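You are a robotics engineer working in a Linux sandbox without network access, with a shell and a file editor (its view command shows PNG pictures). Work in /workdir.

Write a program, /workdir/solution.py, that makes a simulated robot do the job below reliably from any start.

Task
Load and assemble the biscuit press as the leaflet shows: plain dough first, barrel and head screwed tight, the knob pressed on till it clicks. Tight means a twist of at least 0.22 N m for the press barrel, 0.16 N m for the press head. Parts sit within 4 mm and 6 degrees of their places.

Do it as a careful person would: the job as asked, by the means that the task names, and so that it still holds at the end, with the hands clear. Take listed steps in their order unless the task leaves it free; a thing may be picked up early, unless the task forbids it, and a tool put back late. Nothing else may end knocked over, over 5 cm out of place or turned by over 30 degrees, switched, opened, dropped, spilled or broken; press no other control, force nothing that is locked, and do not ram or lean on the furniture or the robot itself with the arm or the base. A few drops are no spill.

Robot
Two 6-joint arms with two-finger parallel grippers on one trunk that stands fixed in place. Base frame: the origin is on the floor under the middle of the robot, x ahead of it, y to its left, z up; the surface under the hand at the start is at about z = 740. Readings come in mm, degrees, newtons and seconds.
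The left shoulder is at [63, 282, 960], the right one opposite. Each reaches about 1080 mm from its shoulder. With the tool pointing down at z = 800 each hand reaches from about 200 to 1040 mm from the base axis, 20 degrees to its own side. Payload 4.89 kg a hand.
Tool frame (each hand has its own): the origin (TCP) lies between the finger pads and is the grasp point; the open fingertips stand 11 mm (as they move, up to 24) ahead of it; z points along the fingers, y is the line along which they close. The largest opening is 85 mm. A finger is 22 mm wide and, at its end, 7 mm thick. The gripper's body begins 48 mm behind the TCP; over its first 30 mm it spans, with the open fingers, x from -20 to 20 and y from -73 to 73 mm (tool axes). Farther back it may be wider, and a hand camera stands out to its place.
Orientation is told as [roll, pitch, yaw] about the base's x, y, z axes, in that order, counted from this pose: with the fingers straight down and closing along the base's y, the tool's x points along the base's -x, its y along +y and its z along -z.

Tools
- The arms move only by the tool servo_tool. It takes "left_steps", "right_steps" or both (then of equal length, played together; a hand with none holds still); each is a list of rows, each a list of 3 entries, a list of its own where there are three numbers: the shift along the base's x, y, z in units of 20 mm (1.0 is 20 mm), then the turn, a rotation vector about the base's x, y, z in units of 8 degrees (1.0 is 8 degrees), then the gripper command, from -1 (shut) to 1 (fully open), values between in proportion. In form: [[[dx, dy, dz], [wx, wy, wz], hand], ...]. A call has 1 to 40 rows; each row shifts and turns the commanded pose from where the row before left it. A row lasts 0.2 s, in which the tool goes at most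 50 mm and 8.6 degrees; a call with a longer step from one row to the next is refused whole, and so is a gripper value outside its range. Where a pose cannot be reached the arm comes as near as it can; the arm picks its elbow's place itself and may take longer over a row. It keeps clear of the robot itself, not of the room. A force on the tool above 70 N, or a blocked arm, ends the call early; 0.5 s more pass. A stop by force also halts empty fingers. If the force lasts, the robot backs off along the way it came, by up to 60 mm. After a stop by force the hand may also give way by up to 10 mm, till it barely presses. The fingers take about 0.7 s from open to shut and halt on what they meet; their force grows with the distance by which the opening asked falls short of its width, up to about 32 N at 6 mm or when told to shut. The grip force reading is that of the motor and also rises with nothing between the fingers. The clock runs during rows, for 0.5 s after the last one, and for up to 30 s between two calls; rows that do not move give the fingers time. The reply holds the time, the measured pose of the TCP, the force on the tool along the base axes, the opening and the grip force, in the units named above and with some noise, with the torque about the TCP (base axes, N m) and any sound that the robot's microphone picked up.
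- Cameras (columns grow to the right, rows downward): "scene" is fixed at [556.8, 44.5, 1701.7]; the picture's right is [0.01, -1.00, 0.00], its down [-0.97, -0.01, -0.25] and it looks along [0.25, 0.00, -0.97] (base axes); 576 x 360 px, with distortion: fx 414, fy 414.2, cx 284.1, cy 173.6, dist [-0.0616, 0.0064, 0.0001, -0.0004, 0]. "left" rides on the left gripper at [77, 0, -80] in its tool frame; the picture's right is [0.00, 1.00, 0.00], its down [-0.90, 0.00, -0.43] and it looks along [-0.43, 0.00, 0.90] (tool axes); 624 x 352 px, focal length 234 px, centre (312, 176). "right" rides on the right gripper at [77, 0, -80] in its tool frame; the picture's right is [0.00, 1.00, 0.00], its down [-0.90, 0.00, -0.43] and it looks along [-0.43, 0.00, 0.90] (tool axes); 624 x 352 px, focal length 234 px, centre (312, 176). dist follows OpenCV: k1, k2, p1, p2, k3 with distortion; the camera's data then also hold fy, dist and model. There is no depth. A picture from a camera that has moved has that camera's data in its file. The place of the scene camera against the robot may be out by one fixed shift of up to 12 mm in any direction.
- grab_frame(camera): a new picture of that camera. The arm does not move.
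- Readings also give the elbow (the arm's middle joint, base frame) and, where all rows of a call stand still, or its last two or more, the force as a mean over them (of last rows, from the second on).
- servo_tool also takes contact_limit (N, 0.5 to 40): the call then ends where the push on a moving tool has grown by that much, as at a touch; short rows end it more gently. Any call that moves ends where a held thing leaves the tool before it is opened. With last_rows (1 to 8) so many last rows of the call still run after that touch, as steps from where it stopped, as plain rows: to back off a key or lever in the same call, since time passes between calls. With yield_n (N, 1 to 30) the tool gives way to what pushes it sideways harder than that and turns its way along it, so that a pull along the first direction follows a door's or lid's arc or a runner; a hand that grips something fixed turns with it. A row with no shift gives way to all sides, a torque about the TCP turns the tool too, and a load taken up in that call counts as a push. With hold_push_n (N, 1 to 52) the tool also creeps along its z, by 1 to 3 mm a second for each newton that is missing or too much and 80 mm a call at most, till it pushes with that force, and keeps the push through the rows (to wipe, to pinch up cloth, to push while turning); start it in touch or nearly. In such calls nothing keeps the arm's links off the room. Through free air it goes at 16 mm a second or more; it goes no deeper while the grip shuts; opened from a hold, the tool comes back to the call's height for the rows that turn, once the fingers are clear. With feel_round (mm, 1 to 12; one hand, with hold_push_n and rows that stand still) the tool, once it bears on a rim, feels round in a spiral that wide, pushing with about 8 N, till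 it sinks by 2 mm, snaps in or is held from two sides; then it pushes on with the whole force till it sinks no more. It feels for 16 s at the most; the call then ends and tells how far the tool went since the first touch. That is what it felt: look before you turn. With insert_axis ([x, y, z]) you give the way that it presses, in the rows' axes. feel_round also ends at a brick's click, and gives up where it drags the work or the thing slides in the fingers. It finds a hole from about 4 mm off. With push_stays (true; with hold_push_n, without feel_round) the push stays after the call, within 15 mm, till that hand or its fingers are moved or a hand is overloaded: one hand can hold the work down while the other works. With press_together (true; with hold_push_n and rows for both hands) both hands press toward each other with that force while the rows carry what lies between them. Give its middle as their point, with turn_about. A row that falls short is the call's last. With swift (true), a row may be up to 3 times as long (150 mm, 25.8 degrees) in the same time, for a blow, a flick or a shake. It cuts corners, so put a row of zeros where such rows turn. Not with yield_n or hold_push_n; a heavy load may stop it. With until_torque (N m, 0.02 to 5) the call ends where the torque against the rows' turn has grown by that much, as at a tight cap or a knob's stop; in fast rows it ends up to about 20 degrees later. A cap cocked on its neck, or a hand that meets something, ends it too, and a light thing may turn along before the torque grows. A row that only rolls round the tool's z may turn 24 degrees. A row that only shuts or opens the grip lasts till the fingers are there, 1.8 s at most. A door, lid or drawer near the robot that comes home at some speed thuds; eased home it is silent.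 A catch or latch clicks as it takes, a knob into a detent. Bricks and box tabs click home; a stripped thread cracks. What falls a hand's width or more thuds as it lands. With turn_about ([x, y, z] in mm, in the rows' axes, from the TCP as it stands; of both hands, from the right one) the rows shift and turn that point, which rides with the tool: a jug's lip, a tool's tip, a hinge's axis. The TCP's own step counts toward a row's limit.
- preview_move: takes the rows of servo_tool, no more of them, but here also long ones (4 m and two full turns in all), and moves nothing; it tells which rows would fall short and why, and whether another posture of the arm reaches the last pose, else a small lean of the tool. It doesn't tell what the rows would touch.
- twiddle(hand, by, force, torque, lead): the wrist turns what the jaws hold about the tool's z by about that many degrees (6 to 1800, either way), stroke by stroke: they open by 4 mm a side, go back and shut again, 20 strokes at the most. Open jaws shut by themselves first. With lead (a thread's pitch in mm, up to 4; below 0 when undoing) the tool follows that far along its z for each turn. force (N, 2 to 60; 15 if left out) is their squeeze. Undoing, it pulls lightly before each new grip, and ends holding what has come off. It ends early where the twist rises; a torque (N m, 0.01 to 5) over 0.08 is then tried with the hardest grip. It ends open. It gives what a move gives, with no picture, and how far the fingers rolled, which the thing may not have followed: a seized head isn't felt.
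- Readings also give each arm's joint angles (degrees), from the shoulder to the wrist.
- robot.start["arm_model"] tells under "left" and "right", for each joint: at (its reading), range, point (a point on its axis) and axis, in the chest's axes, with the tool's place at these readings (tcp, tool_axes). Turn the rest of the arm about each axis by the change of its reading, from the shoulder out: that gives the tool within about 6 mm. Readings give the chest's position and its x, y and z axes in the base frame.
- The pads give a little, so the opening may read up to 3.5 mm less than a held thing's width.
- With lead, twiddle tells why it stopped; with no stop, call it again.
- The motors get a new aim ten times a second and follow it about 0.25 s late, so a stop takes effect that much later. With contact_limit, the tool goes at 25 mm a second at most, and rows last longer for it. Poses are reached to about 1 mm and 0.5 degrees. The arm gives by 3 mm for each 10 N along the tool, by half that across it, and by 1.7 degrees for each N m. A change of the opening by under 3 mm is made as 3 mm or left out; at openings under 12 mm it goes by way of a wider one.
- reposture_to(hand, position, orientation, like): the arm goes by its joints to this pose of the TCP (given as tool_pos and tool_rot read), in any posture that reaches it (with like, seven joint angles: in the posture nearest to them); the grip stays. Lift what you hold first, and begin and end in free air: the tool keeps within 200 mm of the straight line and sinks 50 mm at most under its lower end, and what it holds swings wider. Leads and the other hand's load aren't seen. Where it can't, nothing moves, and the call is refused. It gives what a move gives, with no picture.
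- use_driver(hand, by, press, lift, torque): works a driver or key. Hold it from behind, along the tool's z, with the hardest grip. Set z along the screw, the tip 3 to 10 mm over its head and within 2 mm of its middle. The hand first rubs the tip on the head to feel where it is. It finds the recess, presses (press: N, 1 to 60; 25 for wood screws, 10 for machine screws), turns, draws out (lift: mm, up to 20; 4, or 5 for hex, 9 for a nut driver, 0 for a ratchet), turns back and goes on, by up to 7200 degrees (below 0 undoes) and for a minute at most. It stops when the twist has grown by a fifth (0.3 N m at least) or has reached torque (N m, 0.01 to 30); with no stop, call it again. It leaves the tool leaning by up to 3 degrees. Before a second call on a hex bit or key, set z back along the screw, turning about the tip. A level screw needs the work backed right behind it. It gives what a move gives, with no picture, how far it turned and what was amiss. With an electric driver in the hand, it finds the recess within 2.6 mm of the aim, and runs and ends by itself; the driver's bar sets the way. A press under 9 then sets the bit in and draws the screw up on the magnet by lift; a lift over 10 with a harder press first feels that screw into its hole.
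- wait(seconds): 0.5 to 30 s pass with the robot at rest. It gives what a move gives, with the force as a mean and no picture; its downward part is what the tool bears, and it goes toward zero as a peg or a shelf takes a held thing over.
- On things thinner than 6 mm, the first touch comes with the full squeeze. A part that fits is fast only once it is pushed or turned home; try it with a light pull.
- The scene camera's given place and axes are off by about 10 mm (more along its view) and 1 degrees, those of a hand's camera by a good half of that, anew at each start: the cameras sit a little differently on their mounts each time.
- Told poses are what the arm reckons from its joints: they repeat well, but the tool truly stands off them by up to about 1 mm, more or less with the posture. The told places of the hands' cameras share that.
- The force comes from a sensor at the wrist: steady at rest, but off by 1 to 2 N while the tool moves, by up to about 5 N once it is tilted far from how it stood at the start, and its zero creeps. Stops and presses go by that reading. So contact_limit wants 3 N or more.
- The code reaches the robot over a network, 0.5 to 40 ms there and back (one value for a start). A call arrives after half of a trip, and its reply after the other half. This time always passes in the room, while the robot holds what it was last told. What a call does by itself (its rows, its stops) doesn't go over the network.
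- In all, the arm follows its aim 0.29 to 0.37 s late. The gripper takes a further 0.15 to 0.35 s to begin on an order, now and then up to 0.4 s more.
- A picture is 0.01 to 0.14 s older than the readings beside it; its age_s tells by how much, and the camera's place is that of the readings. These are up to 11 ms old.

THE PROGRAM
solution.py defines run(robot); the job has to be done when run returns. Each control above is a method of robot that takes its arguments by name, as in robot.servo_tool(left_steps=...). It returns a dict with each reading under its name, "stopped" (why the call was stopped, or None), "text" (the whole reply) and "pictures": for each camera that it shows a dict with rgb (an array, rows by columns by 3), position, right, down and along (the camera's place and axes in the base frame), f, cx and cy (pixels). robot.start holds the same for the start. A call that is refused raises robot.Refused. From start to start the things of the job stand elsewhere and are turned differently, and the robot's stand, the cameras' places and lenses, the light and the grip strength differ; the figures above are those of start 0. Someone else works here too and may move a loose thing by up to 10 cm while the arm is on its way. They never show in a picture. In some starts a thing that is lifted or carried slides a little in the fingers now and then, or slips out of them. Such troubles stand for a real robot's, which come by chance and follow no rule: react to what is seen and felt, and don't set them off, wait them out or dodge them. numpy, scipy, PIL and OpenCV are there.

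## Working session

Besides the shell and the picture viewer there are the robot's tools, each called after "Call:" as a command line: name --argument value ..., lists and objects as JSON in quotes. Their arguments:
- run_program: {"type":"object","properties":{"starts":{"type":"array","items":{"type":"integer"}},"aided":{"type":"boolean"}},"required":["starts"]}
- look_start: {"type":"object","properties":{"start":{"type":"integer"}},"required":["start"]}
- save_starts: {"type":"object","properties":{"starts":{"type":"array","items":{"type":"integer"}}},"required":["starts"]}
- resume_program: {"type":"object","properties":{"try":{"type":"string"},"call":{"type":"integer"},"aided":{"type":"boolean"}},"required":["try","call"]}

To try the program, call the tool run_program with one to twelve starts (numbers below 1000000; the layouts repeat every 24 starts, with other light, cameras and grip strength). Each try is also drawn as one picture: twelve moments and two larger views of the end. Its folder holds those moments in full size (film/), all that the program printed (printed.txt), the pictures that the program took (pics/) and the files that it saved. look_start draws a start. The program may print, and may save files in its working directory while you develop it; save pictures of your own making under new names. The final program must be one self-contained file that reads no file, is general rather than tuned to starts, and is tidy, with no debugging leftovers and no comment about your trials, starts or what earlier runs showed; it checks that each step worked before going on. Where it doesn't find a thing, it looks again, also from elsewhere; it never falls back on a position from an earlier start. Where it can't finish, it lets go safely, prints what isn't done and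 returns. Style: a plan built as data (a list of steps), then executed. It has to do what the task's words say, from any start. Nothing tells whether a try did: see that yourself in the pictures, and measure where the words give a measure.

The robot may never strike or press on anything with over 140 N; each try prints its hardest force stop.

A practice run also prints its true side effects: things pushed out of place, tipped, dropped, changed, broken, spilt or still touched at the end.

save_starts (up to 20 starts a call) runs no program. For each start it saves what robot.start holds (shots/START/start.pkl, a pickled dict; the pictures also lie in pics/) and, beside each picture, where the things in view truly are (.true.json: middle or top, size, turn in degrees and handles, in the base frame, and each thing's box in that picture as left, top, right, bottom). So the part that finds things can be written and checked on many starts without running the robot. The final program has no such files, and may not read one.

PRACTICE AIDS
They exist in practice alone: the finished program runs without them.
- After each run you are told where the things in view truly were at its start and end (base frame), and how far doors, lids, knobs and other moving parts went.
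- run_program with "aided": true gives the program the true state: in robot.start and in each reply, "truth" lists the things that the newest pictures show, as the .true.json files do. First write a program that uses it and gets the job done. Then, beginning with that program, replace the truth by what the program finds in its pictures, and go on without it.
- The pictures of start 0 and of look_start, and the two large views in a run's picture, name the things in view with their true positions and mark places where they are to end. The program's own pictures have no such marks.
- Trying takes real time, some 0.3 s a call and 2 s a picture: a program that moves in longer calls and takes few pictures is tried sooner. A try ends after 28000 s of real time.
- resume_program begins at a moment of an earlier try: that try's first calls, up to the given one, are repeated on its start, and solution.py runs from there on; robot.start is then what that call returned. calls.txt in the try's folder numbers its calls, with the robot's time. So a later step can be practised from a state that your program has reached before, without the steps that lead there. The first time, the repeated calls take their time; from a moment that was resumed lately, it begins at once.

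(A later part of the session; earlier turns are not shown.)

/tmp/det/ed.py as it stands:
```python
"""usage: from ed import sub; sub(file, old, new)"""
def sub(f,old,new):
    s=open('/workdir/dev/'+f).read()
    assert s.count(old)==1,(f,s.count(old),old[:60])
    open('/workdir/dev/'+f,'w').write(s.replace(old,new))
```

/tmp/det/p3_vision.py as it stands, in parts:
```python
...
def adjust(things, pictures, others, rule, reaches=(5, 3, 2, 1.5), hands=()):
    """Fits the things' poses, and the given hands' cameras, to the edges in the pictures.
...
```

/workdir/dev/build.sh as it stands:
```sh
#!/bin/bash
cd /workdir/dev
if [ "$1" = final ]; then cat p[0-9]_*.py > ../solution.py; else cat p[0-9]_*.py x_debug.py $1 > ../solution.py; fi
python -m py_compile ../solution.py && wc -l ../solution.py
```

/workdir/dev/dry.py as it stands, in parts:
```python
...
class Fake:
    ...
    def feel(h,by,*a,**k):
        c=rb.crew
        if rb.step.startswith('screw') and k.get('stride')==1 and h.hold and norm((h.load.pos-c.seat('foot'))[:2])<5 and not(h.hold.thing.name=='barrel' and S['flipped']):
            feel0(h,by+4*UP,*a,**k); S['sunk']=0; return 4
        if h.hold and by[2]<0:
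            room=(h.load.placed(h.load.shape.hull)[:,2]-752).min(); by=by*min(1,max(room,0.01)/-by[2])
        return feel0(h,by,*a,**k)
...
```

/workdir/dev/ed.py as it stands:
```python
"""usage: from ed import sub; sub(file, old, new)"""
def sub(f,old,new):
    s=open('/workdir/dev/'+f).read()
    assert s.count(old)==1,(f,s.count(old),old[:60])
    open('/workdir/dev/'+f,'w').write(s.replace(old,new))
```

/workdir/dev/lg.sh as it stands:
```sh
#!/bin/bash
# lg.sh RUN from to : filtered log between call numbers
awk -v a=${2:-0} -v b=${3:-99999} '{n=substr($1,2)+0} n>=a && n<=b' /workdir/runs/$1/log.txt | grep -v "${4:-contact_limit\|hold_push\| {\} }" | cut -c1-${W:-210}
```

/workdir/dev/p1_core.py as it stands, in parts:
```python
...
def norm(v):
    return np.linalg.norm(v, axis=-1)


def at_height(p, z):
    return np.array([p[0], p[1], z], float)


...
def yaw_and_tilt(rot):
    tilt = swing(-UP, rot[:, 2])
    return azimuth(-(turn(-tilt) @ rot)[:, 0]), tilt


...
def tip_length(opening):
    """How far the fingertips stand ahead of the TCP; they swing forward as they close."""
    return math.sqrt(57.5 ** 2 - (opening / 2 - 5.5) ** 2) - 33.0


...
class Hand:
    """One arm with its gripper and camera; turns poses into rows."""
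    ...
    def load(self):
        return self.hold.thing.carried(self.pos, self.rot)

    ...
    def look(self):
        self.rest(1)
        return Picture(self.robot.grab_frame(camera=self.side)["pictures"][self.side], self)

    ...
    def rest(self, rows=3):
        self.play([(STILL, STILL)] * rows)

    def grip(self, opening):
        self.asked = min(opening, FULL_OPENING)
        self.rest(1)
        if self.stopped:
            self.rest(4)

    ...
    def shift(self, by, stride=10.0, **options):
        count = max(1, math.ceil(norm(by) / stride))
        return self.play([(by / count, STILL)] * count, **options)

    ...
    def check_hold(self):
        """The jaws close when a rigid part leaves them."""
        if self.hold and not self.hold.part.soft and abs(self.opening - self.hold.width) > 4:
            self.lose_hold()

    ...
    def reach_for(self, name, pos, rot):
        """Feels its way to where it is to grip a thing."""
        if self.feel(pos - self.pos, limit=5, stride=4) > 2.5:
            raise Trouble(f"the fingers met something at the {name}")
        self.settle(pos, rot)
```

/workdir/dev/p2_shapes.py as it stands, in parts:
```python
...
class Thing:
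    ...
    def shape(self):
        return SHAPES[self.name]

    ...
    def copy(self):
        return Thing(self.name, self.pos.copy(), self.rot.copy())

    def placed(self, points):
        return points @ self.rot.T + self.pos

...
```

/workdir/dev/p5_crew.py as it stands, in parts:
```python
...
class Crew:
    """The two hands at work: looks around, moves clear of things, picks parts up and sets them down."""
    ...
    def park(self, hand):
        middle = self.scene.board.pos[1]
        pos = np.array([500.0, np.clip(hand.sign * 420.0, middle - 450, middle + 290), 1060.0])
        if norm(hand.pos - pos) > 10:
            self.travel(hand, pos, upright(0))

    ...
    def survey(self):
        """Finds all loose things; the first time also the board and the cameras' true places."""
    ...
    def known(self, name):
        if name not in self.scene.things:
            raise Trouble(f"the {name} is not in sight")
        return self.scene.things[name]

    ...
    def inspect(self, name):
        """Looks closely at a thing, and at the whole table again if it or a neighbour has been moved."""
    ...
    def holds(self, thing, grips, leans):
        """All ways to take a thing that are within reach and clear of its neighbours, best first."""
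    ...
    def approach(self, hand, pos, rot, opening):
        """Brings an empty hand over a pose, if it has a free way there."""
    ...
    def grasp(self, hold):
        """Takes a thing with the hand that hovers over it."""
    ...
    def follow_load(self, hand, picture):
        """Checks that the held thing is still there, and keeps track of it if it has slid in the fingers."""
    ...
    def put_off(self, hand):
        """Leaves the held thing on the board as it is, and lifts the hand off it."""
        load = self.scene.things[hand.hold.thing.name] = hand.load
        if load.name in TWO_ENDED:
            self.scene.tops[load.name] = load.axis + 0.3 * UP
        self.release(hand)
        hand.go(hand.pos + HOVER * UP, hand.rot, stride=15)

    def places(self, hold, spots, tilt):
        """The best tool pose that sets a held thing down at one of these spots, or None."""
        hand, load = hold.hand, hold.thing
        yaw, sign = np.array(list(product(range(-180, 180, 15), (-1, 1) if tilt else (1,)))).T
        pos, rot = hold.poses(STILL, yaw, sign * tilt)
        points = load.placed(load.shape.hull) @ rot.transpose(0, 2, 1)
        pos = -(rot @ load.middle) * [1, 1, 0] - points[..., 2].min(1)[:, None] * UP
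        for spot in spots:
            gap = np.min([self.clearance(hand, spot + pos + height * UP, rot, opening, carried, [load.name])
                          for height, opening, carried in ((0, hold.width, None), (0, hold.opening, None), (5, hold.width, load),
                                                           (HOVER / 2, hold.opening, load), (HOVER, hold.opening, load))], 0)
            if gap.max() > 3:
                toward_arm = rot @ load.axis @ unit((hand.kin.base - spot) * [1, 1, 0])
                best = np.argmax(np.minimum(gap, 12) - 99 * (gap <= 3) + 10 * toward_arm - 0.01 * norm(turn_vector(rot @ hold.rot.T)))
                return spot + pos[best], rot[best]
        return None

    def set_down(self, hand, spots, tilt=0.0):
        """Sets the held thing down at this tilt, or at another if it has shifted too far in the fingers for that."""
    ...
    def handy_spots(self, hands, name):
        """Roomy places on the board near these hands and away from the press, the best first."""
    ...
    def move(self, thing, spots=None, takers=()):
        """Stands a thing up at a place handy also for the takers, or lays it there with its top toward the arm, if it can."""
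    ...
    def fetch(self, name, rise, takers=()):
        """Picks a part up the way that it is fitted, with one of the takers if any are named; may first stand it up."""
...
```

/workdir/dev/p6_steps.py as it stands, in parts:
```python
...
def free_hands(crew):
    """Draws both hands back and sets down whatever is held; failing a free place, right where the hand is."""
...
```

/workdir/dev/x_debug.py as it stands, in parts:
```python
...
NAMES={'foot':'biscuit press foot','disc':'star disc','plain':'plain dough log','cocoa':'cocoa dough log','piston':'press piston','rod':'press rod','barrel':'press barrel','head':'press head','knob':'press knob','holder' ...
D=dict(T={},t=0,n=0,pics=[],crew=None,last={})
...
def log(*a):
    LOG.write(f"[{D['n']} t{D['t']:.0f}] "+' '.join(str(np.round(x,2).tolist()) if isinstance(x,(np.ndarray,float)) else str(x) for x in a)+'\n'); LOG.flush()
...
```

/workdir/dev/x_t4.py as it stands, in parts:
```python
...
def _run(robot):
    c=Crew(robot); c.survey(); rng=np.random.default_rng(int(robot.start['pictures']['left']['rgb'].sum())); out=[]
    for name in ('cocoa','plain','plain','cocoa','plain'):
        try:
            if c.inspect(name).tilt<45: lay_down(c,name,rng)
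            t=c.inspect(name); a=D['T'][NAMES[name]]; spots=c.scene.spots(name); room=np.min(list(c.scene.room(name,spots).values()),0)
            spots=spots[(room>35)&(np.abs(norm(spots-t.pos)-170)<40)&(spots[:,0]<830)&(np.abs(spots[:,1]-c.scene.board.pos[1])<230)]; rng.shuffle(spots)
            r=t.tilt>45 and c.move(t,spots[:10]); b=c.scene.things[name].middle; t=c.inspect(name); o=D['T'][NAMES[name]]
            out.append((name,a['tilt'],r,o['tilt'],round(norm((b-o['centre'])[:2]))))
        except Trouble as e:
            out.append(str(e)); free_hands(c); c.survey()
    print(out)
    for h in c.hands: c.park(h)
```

```bash
cd /workdir; for s in 16 40 3; do echo == $s; grep -h "pick \|TROUBLE\|set down\|wedge\|load \|moved" runs/090_start$s/log.txt | cut -c1-175; done
```

```text
== 16
[62 t125] pick cocoa right [884.85, -311.14, 771.64] yaw -89 slant 45 lean 45.0 open 57.4 cost 48.65
[91 t160] wedge None 36.55 36.5 0.6
[96 t164]   load cocoa pic 16 seen-exp [-2.32, -0.01, 1.22] [0.0, 4.46, -0.0] true-exp [-0.25, -0.28, 3.57] 106 col 0.9 sq 1.1
[101 t171]   load cocoa pic 17 seen-exp [-0.49, 0.09, 5.16] [-0.0, 22.11, 0.01] true-exp [1.75, -0.19, 3.59] 111 col 0.87 sq 1.1
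[107 t181] set down cocoa [767.18, -164.51, 770.91] 89.86
[111 t186]   truth moved cocoa dough log [755.0, -172.0, 810.0] [792.0, -148.0, 769.0] 0
[131 t224] pick plain right [685.24, -39.42, 794.07] yaw 120 slant 30 lean 30.0 open 56.6 cost 33.49
[174 t275] wedge None 35.55 35.5 1.0
[195 t300]   truth moved plain dough log [680.0, -31.0, 769.0] [663.0, 1.0, 771.0] 93
[201 t312] pick plain right [656.41, 12.01, 783.92] yaw -60 slant 45 lean -45.0 open 57.4 cost 47.68
[235 t352] wedge None 36.55 36.7 1.2
[240 t355]   load plain pic 30 seen-exp [2.01, -0.02, 1.54] [-0.0, 1.13, -0.0] true-exp [-0.4, -0.08, 2.2] 102 col 0.78 sq 1.1
[245 t363]   load plain pic 31 seen-exp [0.14, 0.08, 2.9] [0.01, 1.54, 0.01] true-exp [-1.47, 0.18, 1.35] 109 col 0.96 sq 1.5
[251 t372] set down plain [696.07, -143.79, 770.7] 89.8
[255 t379]   truth moved plain dough log [681.0, -148.0, 812.0] [679.0, -149.0, 771.0] 93
[276 t416] pick plain right [667.43, -152.19, 783.81] yaw 18 slant 45 lean -45.0 open 57.4 cost 47.25
[308 t453] wedge None 36.55 36.7 1.7
[313 t457]   load plain pic 40 seen-exp [-2.01, 0.02, 12.43] [0.0, 4.39, 0.0] true-exp [-0.31, 0.15, 2.18] 104 col 0.81 sq 0.7
[318 t462]   load plain pic 41 seen-exp [0.0, 0.0, 0.0] [0.0, -0.0, -0.0] true-exp [1.41, -0.65, -10.12] 109 col 0.97 sq 0.8
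[323 t470] set down plain [707.63, 51.92, 770.89] 90.1
[329 t481]   truth moved plain dough log [685.0, 38.0, 817.0] [691.0, 43.0, 771.0] 93
[351 t525] pick cocoa right [791.7, -138.37, 794.07] yaw -90 slant 30 lean 30.0 open 56.6 cost 32.88
[394 t576] wedge None 35.55 35.5 0.9
[415 t597]   truth moved cocoa dough log [793.0, -149.0, 769.0] [792.0, -199.0, 771.0] 93
[421 t612] pick cocoa right [792.11, -211.77, 784.3] yaw 90 slant 45 lean -45.0 open 57.4 cost 48.36
[447 t644] wedge None 36.55 36.7 1.1
[452 t647]   load cocoa pic 54 seen-exp [0.69, -0.03, -0.12] [-0.01, 0.52, -0.01] true-exp [-0.19, -0.16, 1.1] 94 col 0.76 sq 1.1
[457 t654]   load cocoa pic 55 seen-exp [0.22, -0.02, 1.51] [0.0, 1.57, 0.0] true-exp [-1.17, -0.08, 2.37] 96 col 0.78 sq 1.3
[463 t664] set down cocoa [767.14, -44.43, 771.21] 89.8
[467 t670]   truth moved cocoa dough log [754.0, -52.0, 811.0] [753.0, -53.0, 771.0] 93
[488 t710] pick plain left [680.49, 36.89, 783.78] yaw 29 slant 45 lean -45.0 open 57.4 cost 47.34
[522 t749] wedge None 36.55 36.7 1.7
[527 t752]   load plain pic 64 seen-exp [1.95, 0.01, 2.78] [-0.0, 0.8, -0.0] true-exp [0.32, -1.27, 2.63] 102 col 0.78 sq 1.3
[532 t760]   load plain pic 65 seen-exp [0.0, 0.0, 0.0] [0.0, -0.0, 0.0] true-exp [-1.3, -0.42, -0.03] 103 col 0.94 sq 1.0
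[537 t768] set down plain [692.71, -149.28, 770.51] 90.24
[543 t781]   truth moved plain dough log [680.0, -138.0, 813.0] [680.0, -138.0, 771.0] 93
== 40
[60 t120] pick cocoa right [885.37, -311.31, 772.02] yaw -88 slant 45 lean 45.0 open 57.4 cost 48.21
[86 t152] wedge None 36.55 36.7 0.8
[91 t156]   load cocoa pic 16 seen-exp [-0.68, 0.02, 1.13] [-0.01, 5.77, 0.01] true-exp [1.42, -0.23, 3.0] 100 col 0.88 sq 1.5
[96 t162]   load cocoa pic 17 seen-exp [-2.11, -0.04, 3.12] [0.01, 7.49, -0.02] true-exp [1.33, -0.24, 2.82] 98 col 0.9 sq 1.4
[102 t171] set down cocoa [767.49, -163.37, 770.87] 89.9
[106 t177]   truth moved cocoa dough log [754.0, -171.0, 811.0] [756.0, -170.0, 771.0] 93
[126 t214] pick plain right [688.02, -42.89, 791.13] yaw -60 slant 45 lean -45.0 open 56.6 cost 47.6
[170 t266] wedge None 35.55 35.7 1.2
[191 t286]   truth moved plain dough log [681.0, -31.0, 769.0] [662.0, 2.0, 769.0] 0
[216 t334] pick plain right [652.83, 11.39, 791.13] yaw 135 slant 45 lean -45.0 open 56.6 cost 48.76
[242 t366] wedge None 35.75 36.4 1.1
[263 t391]   truth moved plain dough log [662.0, 1.0, 769.0] [685.0, -22.0, 771.0] 93
[268 t404] pick plain right [694.44, -30.77, 783.94] yaw 138 slant 45 lean -45.0 open 57.4 cost 49.1
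[302 t442] wedge None 36.55 36.7 1.5
[307 t446]   load plain pic 40 seen-exp [3.46, 0.0, 1.01] [-0.01, -5.99, -0.01] true-exp [1.04, -0.24, 4.12] 111 col 0.85 sq 0.9
[312 t455] !! TROUBLE <run_path>.Trouble: the plain is not between the fingers
[397 t607] pick plain right [668.85, -20.8, 783.87] yaw -72 slant 45 lean 45.0 open 57.4 cost 47.93
[423 t639] wedge None 36.55 36.7 1.2
[428 t642]   load plain pic 64 seen-exp [0.0, 0.0, 0.0] [0.0, -0.0, -0.0] true-exp [1.2, 0.52, 1.85] 93 col 0.86 sq 1.3
[432 t649]   load plain pic 65 seen-exp [0.0, 0.0, 0.0] [0.0, -0.0, -0.0] true-exp [1.03, 0.44, 2.53] 93 col 0.86 sq 1.4
[437 t657] set down plain [683.11, -128.04, 772.1] 90.53
[441 t663]   truth moved plain dough log [670.0, -135.0, 811.0] [670.0, -135.0, 771.0] 93
== 3
[59 t116] pick cocoa right [720.22, 17.23, 791.12] yaw -60 slant 45 lean 45.0 open 56.6 cost 57.62
[99 t161] wedge None 35.55 35.5 1.2
[120 t181]   truth moved cocoa dough log [727.0, 6.0, 769.0] [745.0, -25.0, 771.0] 93
[125 t195] pick cocoa right [750.87, -35.75, 783.9] yaw -61 slant 45 lean 45.0 open 57.4 cost 47.59
[151 t224] wedge None 36.55 36.8 1.0
[156 t227] !! TROUBLE <run_path>.Trouble: the cocoa is not between the fingers
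[277 t422] pick cocoa right [713.91, 27.7, 791.12] yaw 120 slant 45 lean -45.0 open 56.6 cost 48.63
[321 t470] wedge None 35.55 35.5 1.5
[342 t493]   truth moved cocoa dough log [720.0, 15.0, 769.0] [738.0, -18.0, 771.0] 93
[348 t503] pick cocoa right [743.86, -28.57, 783.89] yaw 117 slant 45 lean -45.0 open 57.4 cost 48.54
[381 t538] wedge None 36.55 36.8 1.2
[386 t542]   load cocoa pic 57 seen-exp [1.81, 0.09, -1.32] [-0.01, -6.74, -0.01] true-exp [-0.99, 0.44, 2.57] 103 col 0.78 sq 1.1
[390 t548]   load cocoa pic 58 seen-exp [0.0, 0.0, 0.0] [0.0, -0.0, 0.0] true-exp [-1.69, 0.23, 3.67] 100 col 0.76 sq 0.9
[395 t556] set down cocoa [737.86, 218.69, 771.83] 89.81
[401 t566]   truth moved cocoa dough log [727.0, 209.0, 810.0] [728.0, 209.0, 771.0] 93
```

```bash
cd /workdir/dev; cat > x_t5.py <<'EOF'
_feel=Hand.feel
def feel_(h,by,limit=4.0,stride=2.0):
    r=_feel(h,by,limit,stride)
    if limit==3 and stride==1 and D.get('firm'):
        h.shift(-D['firm']*UP); h.rest(); log('firm',D['firm'],h.pos,h.force,h.torque,yaw_and_tilt(h.rot)[1])
    return r
Hand.feel=feel_
def _run(robot):
    c=Crew(robot); c.survey(); rng=np.random.default_rng(int(robot.start['pictures']['left']['rgb'].sum())); out={}
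    h=c.fetch('disc',14); c.set_down(h,c.handy_spots([h],'disc'))
    for i in range(18):
        D['firm']=firm=(0,2,4)[i%3]
        try:
            t=c.inspect('disc'); hs=[h for h in c.holds(t,PARTS['disc'].fitting,[0]) if h.cost<25][:16]; hold=hs[rng.integers(len(hs))]
            c.approach(hold.hand,hold.pos,hold.rot,hold.opening); c.grasp(hold); h=hold.hand
            h.go(h.pos+25*UP,h.rot,stride=10); h.rest(); h.check_hold(); c.follow_load(h,h.look())
            out.setdefault(firm,[]).append(round(h.opening,1))
            h.feel(-26*UP,limit=3); c.put_off(h)
        except Trouble as e:
            out.setdefault(firm,[]).append(str(e)[-12:]); free_hands(c); c.scene.things['disc']=Thing('disc',np.array(D['T'][NAMES['disc']]['centre'])-UP)
    print(out)
    for h in c.hands: c.park(h)
EOF
./build.sh x_t5.py
```

```text
2204 ../solution.py
```

Call:
run_program --starts '[243,248,134,5]' --aided true

```text
start 243: the program ran to its end; ended at 118 s after 67 calls; force stops 0; side effects: press disc is still touched; picture: runs/091_start243/film.png
truly, at the start (base frame, mm): biscuit press foot middle [844.0, -47.0, 765.0], turned -91.0 degrees; star disc middle [887.0, 182.0, 793.0], turned -91.0 degrees; plain dough log middle [965.0, -69.0, 769.0], turned -92.0 degrees; cocoa dough log middle [726.0, 6.0, 769.0], turned -122.0 degrees; press piston middle [753.0, -92.0, 765.0], turned 93.0 degrees; press rod middle [886.0, 112.0, 813.0], turned -91.0 degrees; press barrel middle [805.0, 63.0, 802.0], turned -91.0 degrees; press head middle [974.0, 7.0, 765.0], turned -55.0 degrees; press knob middle [910.0, -285.0, 764.0], turned -25.0 degrees
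truly, at the end (base frame, mm): biscuit press foot middle [844.0, -47.0, 765.0], turned -91.0 degrees; star disc middle [887.0, 182.0, 813.0], turned -91.0 degrees; plain dough log middle [965.0, -69.0, 769.0], turned -92.0 degrees; cocoa dough log middle [726.0, 6.0, 769.0], turned -122.0 degrees; press piston middle [753.0, -92.0, 765.0], turned 93.0 degrees; press rod middle [886.0, 112.0, 813.0], turned -91.0 degrees; press barrel middle [805.0, 63.0, 802.0], turned -91.0 degrees; press head middle [974.0, 7.0, 765.0], turned -55.0 degrees; press knob middle [910.0, -285.0, 764.0], turned -25.0 degrees; beech holder middle [887.0, 152.0, 772.0], turned -91.0 degrees; green prep board middle [844.0, -7.0, 746.0], turned -91.0 degrees; biscuit press leaflet middle [1170.0, -89.0, 873.0], turned -96.0 degrees
truly, parts that move: door lever turns from 0 (shut) to 40 (open) degrees: -0 at the start, -0 to -0 on the way, -0 at the end; door turns from 0 (shut) to 100 (open) degrees: 0 at the start, 0 to 0 on the way, 0 at the end
Traceback (most recent call last):
  File "solution.py", line 2180, in run
    try: _run(Spy(robot))
         ~~~~^^^^^^^^^^^^
  File "solution.py", line 2192, in _run
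    h=c.fetch('disc',14); c.set_down(h,c.handy_spots([h],'disc'))
                          ~~~~~~~~~~^^^^^^^^^^^^^^^^^^^^^^^^^^^^^
  File "solution.py", line 2135, in g
    r=f(*a,**k)
  File "solution.py", line 1446, in set_down
    raise Trouble(f"there is no free place for the {name}")
<run_path>.Trouble: there is no free place for the disc

start 248: the program ran to its end; ended at 116 s after 64 calls; force stops 0; side effects: press disc is still touched; picture: runs/091_start248/film.png
truly, at the start (base frame, mm): biscuit press foot middle [857.0, 36.0, 765.0], turned -93.0 degrees; star disc middle [908.0, 264.0, 793.0], turned -93.0 degrees; plain dough log middle [772.0, 338.0, 769.0], turned 166.0 degrees; cocoa dough log middle [816.0, -140.0, 769.0], turned -23.0 degrees; press piston middle [738.0, -198.0, 765.0], turned 46.0 degrees; press rod middle [905.0, 194.0, 813.0], turned -93.0 degrees; press barrel middle [820.0, 131.0, 776.0], turned 97.0 degrees; press head middle [763.0, 30.0, 765.0], turned -99.0 degrees; press knob middle [913.0, -174.0, 764.0], turned 29.0 degrees
truly, at the end (base frame, mm): biscuit press foot middle [857.0, 36.0, 765.0], turned -93.0 degrees; star disc middle [908.0, 264.0, 813.0], turned -93.0 degrees; plain dough log middle [772.0, 338.0, 769.0], turned 166.0 degrees; cocoa dough log middle [816.0, -140.0, 769.0], turned -23.0 degrees; press piston middle [738.0, -198.0, 765.0], turned 46.0 degrees; press rod middle [905.0, 194.0, 813.0], turned -93.0 degrees; press barrel middle [817.0, 154.0, 777.0], turned 97.0 degrees; press head middle [763.0, 30.0, 765.0], turned -99.0 degrees; press knob middle [913.0, -174.0, 764.0], turned 29.0 degrees; beech holder middle [907.0, 234.0, 772.0], turned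 -93.0 degrees; green prep board middle [859.0, 76.0, 746.0], turned -93.0 degrees; biscuit press leaflet middle [1173.0, 78.0, 873.0], turned -87.0 degrees
truly, parts that move: door lever turns from 0 (shut) to 40 (open) degrees: -0 at the start, -0 to -0 on the way, -0 at the end; door turns from 0 (shut) to 100 (open) degrees: 0 at the start, 0 to 0 on the way, 0 at the end
Traceback (most recent call last):
  File "solution.py", line 2180, in run
    try: _run(Spy(robot))
         ~~~~^^^^^^^^^^^^
  File "solution.py", line 2192, in _run
    h=c.fetch('disc',14); c.set_down(h,c.handy_spots([h],'disc'))
                          ~~~~~~~~~~^^^^^^^^^^^^^^^^^^^^^^^^^^^^^
  File "solution.py", line 2135, in g
    r=f(*a,**k)
  File "solution.py", line 1446, in set_down
    raise Trouble(f"there is no free place for the {name}")
<run_path>.Trouble: there is no free place for the disc

start 134: the program ran to its end; ended at 120 s after 68 calls; force stops 0; side effects: press disc is still touched; picture: runs/091_start134/film.png
truly, at the start (base frame, mm): biscuit press foot middle [843.0, 39.0, 765.0], turned 40.0 degrees; star disc middle [840.0, 270.0, 793.0], turned -89.0 degrees; plain dough log middle [686.0, 238.0, 769.0], turned 89.0 degrees; cocoa dough log middle [670.0, -147.0, 769.0], turned 65.0 degrees; press piston middle [896.0, -193.0, 765.0], turned 92.0 degrees; press rod middle [841.0, 201.0, 813.0], turned -89.0 degrees; press barrel middle [762.0, 149.0, 802.0], turned -89.0 degrees; press head middle [670.0, 78.0, 765.0], turned 168.0 degrees; press knob middle [865.0, -121.0, 764.0], turned -118.0 degrees; beech holder middle [841.0, 240.0, 772.0], turned -89.0 degrees
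truly, at the end (base frame, mm): biscuit press foot middle [843.0, 39.0, 765.0], turned 40.0 degrees; star disc middle [840.0, 270.0, 814.0], turned -89.0 degrees; plain dough log middle [686.0, 238.0, 769.0], turned 89.0 degrees; cocoa dough log middle [670.0, -147.0, 769.0], turned 65.0 degrees; press piston middle [896.0, -193.0, 765.0], turned 92.0 degrees; press rod middle [841.0, 201.0, 813.0], turned -89.0 degrees; press barrel middle [762.0, 149.0, 802.0], turned -89.0 degrees; press head middle [670.0, 78.0, 765.0], turned 168.0 degrees; press knob middle [865.0, -121.0, 764.0], turned -118.0 degrees; beech holder middle [841.0, 240.0, 772.0], turned -89.0 degrees; green prep board middle [803.0, 80.0, 746.0], turned -89.0 degrees; biscuit press leaflet middle [1125.0, 88.0, 873.0], turned -99.0 degrees
Traceback (most recent call last):
  File "solution.py", line 2180, in run
    try: _run(Spy(robot))
         ~~~~^^^^^^^^^^^^
  File "solution.py", line 2192, in _run
    h=c.fetch('disc',14); c.set_down(h,c.handy_spots([h],'disc'))
                          ~~~~~~~~~~^^^^^^^^^^^^^^^^^^^^^^^^^^^^^
  File "solution.py", line 2135, in g
    r=f(*a,**k)
  File "solution.py", line 1446, in set_down
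    raise Trouble(f"there is no free place for the {name}")
<run_path>.Trouble: there is no free place for the disc

start 5: the program ran to its end; ended at 196 s after 108 calls; force stops 0; side effects: none; picture: runs/091_start5/film.png
truly, at the start (base frame, mm): biscuit press foot middle [804.0, -121.0, 765.0], turned 120.0 degrees; star disc middle [865.0, 157.0, 793.0], turned -92.0 degrees; plain dough log middle [741.0, 183.0, 769.0], turned 105.0 degrees; cocoa dough log middle [927.0, -281.0, 769.0], turned 159.0 degrees; press piston middle [926.0, -175.0, 765.0], turned 51.0 degrees; press rod middle [862.0, 87.0, 813.0], turned -92.0 degrees; press barrel middle [774.0, 17.0, 776.0], turned -2.0 degrees; press head middle [695.0, -212.0, 765.0], turned 178.0 degrees; press knob middle [857.0, -264.0, 764.0], turned 146.0 degrees; door lever middle [489.0, 622.0, 1021.0], turned to -0.0 degrees (shut 0.0, open 40.0)
truly, at the end (base frame, mm): biscuit press foot middle [804.0, -121.0, 765.0], turned 120.0 degrees; star disc middle [711.0, 104.0, 753.0], turned 71.0 degrees; plain dough log middle [741.0, 183.0, 769.0], turned 105.0 degrees; cocoa dough log middle [927.0, -281.0, 769.0], turned 159.0 degrees; press piston middle [926.0, -175.0, 765.0], turned 51.0 degrees; press rod middle [862.0, 87.0, 813.0], turned -92.0 degrees; press barrel middle [796.0, 16.0, 777.0], turned -2.0 degrees; press head middle [695.0, -212.0, 765.0], turned 178.0 degrees; press knob middle [857.0, -264.0, 764.0], turned 146.0 degrees; beech holder middle [864.0, 127.0, 772.0], turned -92.0 degrees; green prep board middle [818.0, -32.0, 746.0], turned -92.0 degrees; door lever middle [489.0, 622.0, 1021.0], turned to -0.0 degrees (shut 0.0,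 open 40.0); biscuit press leaflet middle [1127.0, 9.0, 873.0], turned -95.0 degrees
truly, parts that move: door lever turns from 0 (shut) to 40 (open) degrees: -0 at the start, -0 to -0 on the way, -0 at the end
ion.py", line 1571, in fetch
    self.pick(hold)
    ~~~~~~~~~^^^^^^
  File "solution.py", line 2135, in g
    r=f(*a,**k)
  File "solution.py", line 1378, in pick
    self.grasp(hold)
    ~~~~~~~~~~^^^^^^
  File "solution.py", line 2135, in g
    r=f(*a,**k)
  File "solution.py", line 1373, in grasp
    hand.check_hold()
    ~~~~~~~~~~~~~~~^^
  File "solution.py", line 314, in check_hold
    self.lose_hold()
    ~~~~~~~~~~~~~~^^
  File "solution.py", line 319, in lose_hold
    raise Trouble(f"the {load.name} is not between the fingers")
<run_path>.Trouble: the disc is not between the fingers
```

```bash
cd /workdir/dev; cat > /tmp/e.py <<'EOF'
from ed import sub
sub('p5_crew.py','''        points = load.placed(load.shape.hull) @ rot.transpose(0, 2, 1)
        pos = -(rot @ load.middle) * [1, 1, 0] - points[..., 2].min(1)[:, None] * UP
''','''        hull = load.placed(load.shape.hull)
        overhang = max(tip_length(hold.width) + 1.5 - hull[:, 2].max(), 0)  # of the fingertips, past a thin thing
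        pos = -(rot @ load.middle) * [1, 1, 0] + (overhang - (hull @ rot[:, 2].T).min(0))[:, None] * UP
''')
sub('x_t5.py','''    h=c.fetch('disc',14); c.set_down(h,c.handy_spots([h],'disc'))''','''    c.move(c.inspect('disc'))''')
EOF
PYTHONPATH=. python /tmp/e.py; ./build.sh x_t5.py
```

```text
2205 ../solution.py
```

Call:
run_program --starts '[243,248,134,5]' --aided true

```text
start 243: the program ran to its end; ended at 962 s after 721 calls; force stops 1, the hardest at 70 N; side effects: none; picture: runs/092_start243/film.png
truly, at the start (base frame, mm): biscuit press foot middle [844.0, -47.0, 765.0], turned -91.0 degrees; star disc middle [887.0, 182.0, 793.0], turned -91.0 degrees; plain dough log middle [965.0, -69.0, 769.0], turned -92.0 degrees; cocoa dough log middle [726.0, 6.0, 769.0], turned -122.0 degrees; press piston middle [753.0, -92.0, 765.0], turned 93.0 degrees; press rod middle [886.0, 112.0, 813.0], turned -91.0 degrees; press barrel middle [805.0, 63.0, 802.0], turned -91.0 degrees; press head middle [974.0, 7.0, 765.0], turned -55.0 degrees; press knob middle [910.0, -285.0, 764.0], turned -25.0 degrees
truly, at the end (base frame, mm): biscuit press foot middle [844.0, -47.0, 765.0], turned -91.0 degrees; star disc middle [798.0, 164.0, 753.0], turned -86.0 degrees; plain dough log middle [966.0, -69.0, 769.0], turned -93.0 degrees; cocoa dough log middle [727.0, 6.0, 769.0], turned -122.0 degrees; press piston middle [753.0, -92.0, 765.0], turned 93.0 degrees; press rod middle [886.0, 112.0, 813.0], turned -91.0 degrees; press barrel middle [805.0, 63.0, 802.0], turned -91.0 degrees; press head middle [974.0, 7.0, 765.0], turned -55.0 degrees; press knob middle [911.0, -285.0, 764.0], turned -25.0 degrees; door middle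 [250.0, 622.0, 999.0], turned to 0.0 degrees (shut 0.0, open 100.0)
truly, parts that move: door lever turns from 0 (shut) to 40 (open) degrees: -0 at the start, -0 to -0 on the way, -0 at the end; door turns from 0 (shut) to 100 (open) degrees: 0 at the start, 0 to 0 on the way, 0 at the end
while drawing back: the disc is not between the fingers
{0: [' the fingers', ' the fingers', ' the fingers', ' the fingers', ' the fingers', 47.6], 2: [' the fingers', ' the fingers', ' the fingers', ' the fingers', 47.6, ' the fingers'], 4: ['g on its way', 48.4, ' the fingers', 47.9, ' the fingers', ' the fingers']}

start 248: the program ran to its end; ended at 956 s after 747 calls; force stops 0; side effects: none; picture: runs/092_start248/film.png
truly, at the start (base frame, mm): biscuit press foot middle [857.0, 36.0, 765.0], turned -93.0 degrees; star disc middle [908.0, 264.0, 793.0], turned -93.0 degrees; plain dough log middle [772.0, 338.0, 769.0], turned 166.0 degrees; cocoa dough log middle [816.0, -140.0, 769.0], turned -23.0 degrees; press piston middle [738.0, -198.0, 765.0], turned 46.0 degrees; press rod middle [905.0, 194.0, 813.0], turned -93.0 degrees; press barrel middle [820.0, 131.0, 776.0], turned 97.0 degrees; press head middle [763.0, 30.0, 765.0], turned -99.0 degrees; press knob middle [913.0, -174.0, 764.0], turned 29.0 degrees
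truly, at the end (base frame, mm): biscuit press foot middle [857.0, 36.0, 765.0], turned -93.0 degrees; star disc middle [769.0, 221.0, 753.0], turned -87.0 degrees; plain dough log middle [772.0, 338.0, 769.0], turned 166.0 degrees; cocoa dough log middle [816.0, -140.0, 769.0], turned -23.0 degrees; press piston middle [738.0, -198.0, 765.0], turned 46.0 degrees; press rod middle [905.0, 194.0, 813.0], turned -93.0 degrees; press barrel middle [817.0, 154.0, 777.0], turned 97.0 degrees; press head middle [763.0, 30.0, 765.0], turned -99.0 degrees; press knob middle [913.0, -174.0, 764.0], turned 29.0 degrees; door lever middle [539.0, 672.0, 1021.0], turned to -0.0 degrees (shut 0.0, open 40.0); door middle [250.0, 672.0, 999.0], turned to 0.0 degrees (shut 0.0, open 100.0)
truly, parts that move: door lever turns from 0 (shut) to 40 (open) degrees: -0 at the start, -0 to -0 on the way, -0 at the end; door turns from 0 (shut) to 100 (open) degrees: 0 at the start, 0 to 0 on the way, 0 at the end
{0: [' the fingers', 48.3, ' the fingers', ' the fingers', ' the fingers', 48.0], 2: [' the fingers', 48.3, ' the fingers', ' the fingers', 47.7, ' the fingers'], 4: [' the fingers', 48.0, ' the fingers', ' the fingers', ' the fingers', ' the fingers']}

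start 134: the program ran to its end; ended at 1042 s after 765 calls; force stops 0; side effects: none; picture: runs/092_start134/film.png
truly, at the start (base frame, mm): biscuit press foot middle [843.0, 39.0, 765.0], turned 40.0 degrees; star disc middle [840.0, 270.0, 793.0], turned -89.0 degrees; plain dough log middle [686.0, 238.0, 769.0], turned 89.0 degrees; cocoa dough log middle [670.0, -147.0, 769.0], turned 65.0 degrees; press piston middle [896.0, -193.0, 765.0], turned 92.0 degrees; press rod middle [841.0, 201.0, 813.0], turned -89.0 degrees; press barrel middle [762.0, 149.0, 802.0], turned -89.0 degrees; press head middle [670.0, 78.0, 765.0], turned 168.0 degrees; press knob middle [865.0, -121.0, 764.0], turned -118.0 degrees; beech holder middle [841.0, 240.0, 772.0], turned -89.0 degrees
truly, at the end (base frame, mm): biscuit press foot middle [843.0, 38.0, 765.0], turned 40.0 degrees; star disc middle [765.0, 266.0, 753.0], turned -117.0 degrees; plain dough log middle [686.0, 238.0, 769.0], turned 89.0 degrees; cocoa dough log middle [670.0, -147.0, 769.0], turned 65.0 degrees; press piston middle [896.0, -193.0, 765.0], turned 92.0 degrees; press rod middle [842.0, 200.0, 813.0], turned -89.0 degrees; press barrel middle [762.0, 149.0, 802.0], turned -89.0 degrees; press head middle [671.0, 78.0, 765.0], turned 168.0 degrees; press knob middle [865.0, -121.0, 764.0], turned -118.0 degrees
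{0: [' the fingers', ' the fingers', 47.5, 48.4, ' the fingers', ' the fingers'], 2: [48.4, 48.0, 48.4, ' the fingers', 48.4, ' the fingers', ' the fingers', 48.4], 4: [' the fingers', 47.5, 48.4, 48.0, 48.4, 48.4, ' the fingers']}

start 5: the program ran to its end; ended at 1008 s after 711 calls; force stops 0; side effects: none; picture: runs/092_start5/film.png
truly, at the start (base frame, mm): biscuit press foot middle [804.0, -121.0, 765.0], turned 120.0 degrees; star disc middle [865.0, 157.0, 793.0], turned -92.0 degrees; plain dough log middle [741.0, 183.0, 769.0], turned 105.0 degrees; cocoa dough log middle [927.0, -281.0, 769.0], turned 159.0 degrees; press piston middle [926.0, -175.0, 765.0], turned 51.0 degrees; press rod middle [862.0, 87.0, 813.0], turned -92.0 degrees; press barrel middle [774.0, 17.0, 776.0], turned -2.0 degrees; press head middle [695.0, -212.0, 765.0], turned 178.0 degrees; press knob middle [857.0, -264.0, 764.0], turned 146.0 degrees; door lever middle [489.0, 622.0, 1021.0], turned to -0.0 degrees (shut 0.0, open 40.0)
truly, at the end (base frame, mm): biscuit press foot middle [804.0, -121.0, 765.0], turned 120.0 degrees; star disc middle [708.0, 41.0, 753.0], turned -83.0 degrees; plain dough log middle [741.0, 183.0, 769.0], turned 105.0 degrees; cocoa dough log middle [927.0, -281.0, 769.0], turned 159.0 degrees; press piston middle [926.0, -175.0, 765.0], turned 51.0 degrees; press rod middle [862.0, 87.0, 813.0], turned -92.0 degrees; press barrel middle [796.0, 16.0, 777.0], turned -2.0 degrees; press head middle [695.0, -212.0, 765.0], turned 178.0 degrees; press knob middle [857.0, -264.0, 764.0], turned 146.0 degrees
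truly, parts that move: door lever turns from 0 (shut) to 40 (open) degrees: -0 at the start, -0 to -0 on the way, -0 at the end
{0: [' the fingers', ' the fingers', ' the fingers', ' the fingers', ' the fingers', ' the fingers'], 2: [' the fingers', ' the fingers', ' the fingers', ' the fingers', 47.9, 47.9], 4: [47.9, ' the fingers', ' the fingers', ' the fingers', ' the fingers', 47.9]}
```

```bash
cd /workdir/dev; W=200 ./lg.sh 092_start5 70 260 zzzz | grep -v "search\|load disc" | cut -c1-190 | head -70
```

```text
[72 t124] picked w 47.6 in hand [-0.54, -0.0, 17.19] [0.0, 0.0, -1.0]
[79 t133]     l 8 [0.0, 0.0, -31.9] {'contact_limit': 4} [699.7, 101.0, 782.7] F [-0.1, 0.4, 0.1] T 0.01 w 47.6 30.2  []
[80 t135]     l 7 [0.0, 0.0, -13.1] {'contact_limit': 3} [700.2, 100.7, 774.9] F [-0.7, 0.0, 0.9] T 0.0 w 47.6 29.8 in row 7 (left hand): the force on the tool changed by as much as w []
[82 t137]     l 3 [0.0, 0.0, -5.3] {'contact_limit': 3} [700.3, 100.7, 774.9] F [-0.5, -0.1, 0.8] T 0.0 w 47.6 29.9 in row 3 (left hand): the force on the tool changed by as much as w []
[85 t141] set down disc [700.78, 100.94, 757.71] 0.22
[89 t148]   truth moved star disc [698.0, 100.0, 799.0] [698.0, 100.0, 753.0] 0
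[94 t160] pick disc left [700.58, 100.43, 773.74] yaw 135 slant 0 lean 0.0 open 65.2 cost 5.81
[98 t164]     l 9 [0.45, 0.23, -35.47] {'contact_limit': 5} [697.3, 101.3, 774.6] F [-0.6, 0.0, 0.3] T 0.0 w 65.3 0.1  []
[104 t170]     l 5 [0.0, 0.0, -5.0] {'contact_limit': 3} [697.3, 101.4, 773.6] F [-0.5, -0.2, 0.3] T -0.01 w 54.4 0.1 in row 3 (left hand): the force on the tool changed by as much as w []
[109 t175]     l 3 [0.0, 0.0, 25.0] {} [697.5, 101.4, 797.3] F [-0.6, 0.3, -0.3] T -0.01 w 33.2 1.4 in row 3 (left hand): the held thing left the tool; the commanded p []
[109 t175] !! TROUBLE <run_path>.Trouble: the disc is not between the fingers
[120 t192]   truth moved star disc [698.0, 100.0, 753.0] [701.0, 104.0, 753.0] 0
[125 t203] pick disc left [704.73, 103.78, 773.74] yaw 15 slant 0 lean 0.0 open 65.2 cost 3.41
[129 t208]     l 10 [-0.59, 0.76, -36.07] {'contact_limit': 5} [702.8, 104.1, 774.2] F [-0.1, 0.1, 0.4] T 0.02 w 65.3 0.2  []
[138 t216]     l 5 [0.0, 0.0, -5.0] {'contact_limit': 3} [702.7, 104.2, 773.2] F [-0.3, 0.6, 0.8] T -0.01 w 54.4 0.0 in row 4 (left hand): the force on the tool changed by as much as w []
[140 t219]     l 4 [0.0, 0.0, -3.9] {'contact_limit': 3} [702.7, 104.1, 773.2] F [-0.2, 0.1, 0.5] T -0.01 w 54.4 0.1 in row 4 (left hand): the force on the tool changed by as much as w []
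[143 t222] firm 2 [702.7, 104.1, 773.2] [-1.6, 0.4, 4.3] [0.0, -0.04, 0.0] [-0.05, -0.22, 0.0]
[147 t226]     l 3 [0.0, 0.0, 25.0] {} [703.1, 103.9, 795.9] F [-0.1, 0.2, -0.3] T -0.02 w 26.0 1.5 in row 3 (left hand): the held thing left the tool; the commanded p []
[147 t226] !! TROUBLE <run_path>.Trouble: the disc is not between the fingers
[158 t240]   truth moved star disc [702.0, 103.0, 753.0] [698.0, 107.0, 753.0] 0
[163 t253] pick disc left [701.69, 107.01, 773.74] yaw 120 slant 0 lean 0.0 open 65.2 cost 15.42
[167 t257]     l 10 [-0.33, -0.12, -36.17] {'contact_limit': 5} [699.5, 107.9, 773.9] F [-0.2, 0.4, 0.0] T 0.0 w 64.8 0.0  []
[171 t261]     l 5 [0.0, 0.0, -5.0] {'contact_limit': 3} [698.7, 108.4, 774.0] F [-0.4, -0.1, 0.7] T -0.01 w 54.1 0.0 in row 3 (left hand): the force on the tool changed by as much as w []
[174 t265] firm 4 [699.3, 108.5, 773.3] [-2.0, 1.2, 8.2] [0.07, -0.03, 0.0] [-0.22, -0.01, 0.0]
[183 t274]     l 13 [0.0, 0.0, -26.0] {'contact_limit': 3} [699.2, 108.1, 774.8] F [0.2, 0.6, 1.0] T 0.0 w 47.9 28.9 in row 13 (left hand): the force on the tool changed by as much as  []
[190 t287]   truth moved star disc [699.0, 107.0, 778.0] [699.0, 107.0, 753.0] 0
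[197 t303] pick disc left [701.86, 106.88, 773.74] yaw 180 slant 0 lean 0.0 open 65.2 cost 6.65
[201 t307]     l 9 [-0.21, -0.37, -35.86] {'contact_limit': 5} [699.0, 107.8, 773.6] F [0.0, 0.2, 0.8] T -0.01 w 65.3 0.1  []
[212 t317]     l 5 [0.0, 0.0, -5.0] {'contact_limit': 3} [698.8, 107.7, 773.6] F [-0.7, 0.4, 0.6] T 0.0 w 54.1 0.1 in row 3 (left hand): the force on the tool changed by as much as w []
[217 t322]     l 3 [0.0, 0.0, 25.0] {} [698.8, 107.8, 797.6] F [-0.4, 0.2, -0.4] T -0.01 w 28.1 1.9 in row 3 (left hand): the held thing left the tool; the commanded p []
[217 t322] !! TROUBLE <run_path>.Trouble: the disc is not between the fingers
[227 t334]   truth moved star disc [699.0, 107.0, 753.0] [698.0, 100.0, 753.0] 0
[234 t350] pick disc right [701.53, 100.49, 773.74] yaw -30 slant 0 lean 0.0 open 65.2 cost 15.15
[238 t354]     r 10 [0.05, 0.23, -36.27] {'contact_limit': 5} [698.5, 99.6, 774.2] F [-1.1, 0.5, -0.2] T 0.01 w 65.3 0.1  []
[244 t361]     r 5 [0.0, 0.0, -5.0] {'contact_limit': 3} [698.0, 99.8, 771.5] F [-0.5, 0.3, 0.8] T -0.02 w 54.4 0.0 in row 5 (right hand): the force on the tool changed by as much as  []
[246 t363]     r 3 [0.0, 0.0, -2.4] {'contact_limit': 3} [698.0, 99.8, 771.5] F [-0.4, 0.3, 0.7] T -0.02 w 54.4 0.3 in row 3 (right hand): the force on the tool changed by as much as  []
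[249 t366] firm 2 [698.1, 99.9, 771.4] [-1.1, 0.1, 4.1] [-0.05, -0.02, -0.02] [-0.24, -0.21, 0.0]
[253 t370]     r 3 [0.0, 0.0, 25.0] {} [697.5, 100.3, 791.7] F [-0.5, 0.6, 0.1] T -0.04 w 37.6 0.0 in row 3 (right hand): the held thing left the tool; the commanded  []
[253 t370] !! TROUBLE <run_path>.Trouble: the disc is not between the fingers
```

```bash
cd /workdir/dev; grep -n "on its way" ../runs/092_start243/log.txt | head -2; n=$(grep -n "on its way" ../runs/092_start243/log.txt | head -1 | cut -d: -f1); sed -n "$((n-8)),$((n+3))p" ../runs/092_start243/log.txt | cut -c1-220
```

```text
35:[185 t259] !! TROUBLE <run_path>.Trouble: the left hand met something on its way
[150 t214] !! TROUBLE <run_path>.Trouble: the disc is not between the fingers
[163 t231] search disc [23] 2 [764.0, 172.0, 753.0] err [0.1, -0.1, 0.0] tilt 0.0/0 m=1.31 0.4s
[165 t236] pick disc left [764.07, 171.89, 773.74] yaw -45 slant 0 lean 0.0 open 65.2 cost 3.98
[169 t241]     l 9 [-0.31, -0.39, -35.47] {'contact_limit': 5} [764.5, 172.0, 774.3] F [-0.2, 0.8, 0.6] T 0.02 w 66.1 0.0  []
[176 t248]     l 5 [0.0, 0.0, -5.0] {'contact_limit': 3} [764.4, 171.6, 771.4] F [-0.3, 0.3, 1.1] T 0.02 w 54.9 0.5 in row 5 (left hand): the force on the tool changed by as much as w []
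[178 t251]     l 3 [0.0, 0.0, -2.9] {'contact_limit': 3} [764.4, 171.6, 771.4] F [0.1, 0.5, 0.9] T 0.01 w 54.9 0.2 in row 3 (left hand): the force on the tool changed by as much as w []
[181 t254] firm 4 [764.6, 171.8, 771.3] [-1.7, 1.2, 8.3] [-0.02, 0.07, 0.01] [-0.14, 0.0, 0.0]
[185 t259]     l 3 [0.0, 0.0, 25.0] {} [764.1, 172.0, 777.2] F [-1.6, -0.5, 4.6] T 0.02 w 29.1 0.6 in row 3 (left hand): the force on the tool passed its limit at 70  []
[185 t259] !! TROUBLE <run_path>.Trouble: the left hand met something on its way
[188 t262]     l 4 [0.0, 0.0, 25.0] {} [763.6, 171.6, 791.7] F [-0.4, 0.0, 0.1] T -0.02 w 0.0 22.5 in row 3 (left hand): the held thing left the tool; the commanded p []
[195 t271]   truth moved star disc [764.0, 172.0, 753.0] [769.0, 177.0, 753.0] 0
[198 t277] search disc [27] 2 [769.0, 177.0, 753.0] err [-0.1, 0.2, 0.0] tilt 0.0/0 m=1.28 0.4s
```

```bash
cd /workdir/dev; cat > x_t5.py <<'EOF'
def _run(robot):
    c=Crew(robot); c.survey(); rng=np.random.default_rng(int(robot.start['pictures']['left']['rgb'].sum())); out={}
    c.move(c.inspect('disc')); D['verbose']=True
    for i in range(24):
        firm,first,then=v=((3,0,47.5),(3,47.5,47.5),(3,46,46),(3,48.6,48.6))[i%4]
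        h=min(c.hands,key=lambda h:norm(h.pos-c.known('disc').pos)); h.look(); t=c.scene.things['disc']=Thing('disc',np.array(D['T'][NAMES['disc']]['centre'],float)-UP)
        hs=[x for x in c.holds(t,PARTS['disc'].fitting,[0]) if x.cost<25 and (x.hand is h or i==12)][:16]; hold=hs[rng.integers(len(hs))]
        c.approach(hold.hand,hold.pos,hold.rot,hold.opening); h=hold.hand; b=t.pos.copy()
        adjust([t],[h.look()],[],only_shifted,(6,4,2,1.5)); pos=hold.pos+t.pos-b
        h.go(pos+6*UP,hold.rot); h.reach_for('disc',pos,hold.rot); h.grip(54.2); h.feel(-5*UP,limit=3,stride=1); h.shift(-firm*UP)
        log('VARIANT',v); h.grip(first); h.rest(); h.grip(then); h.rest(); w=h.opening,h.squeeze
        h.shift(8*UP,stride=1); h.shift(17*UP); h.rest(8); h.look(); z=D['T'][NAMES['disc']]['centre'][2]
        out.setdefault(v,[]).append((z>765,round(w[0],1),round(w[1])))
        if z>765: h.feel(-26*UP,limit=3)
        h.grip(65); h.go(at_height(h.pos,840),h.rot)
    for v in out: print(v,sum(o[0] for o in out[v]),[o[1:] for o in out[v]])
    for h in c.hands: c.park(h)
EOF
./build.sh x_t5.py
```

```text
2200 ../solution.py
```

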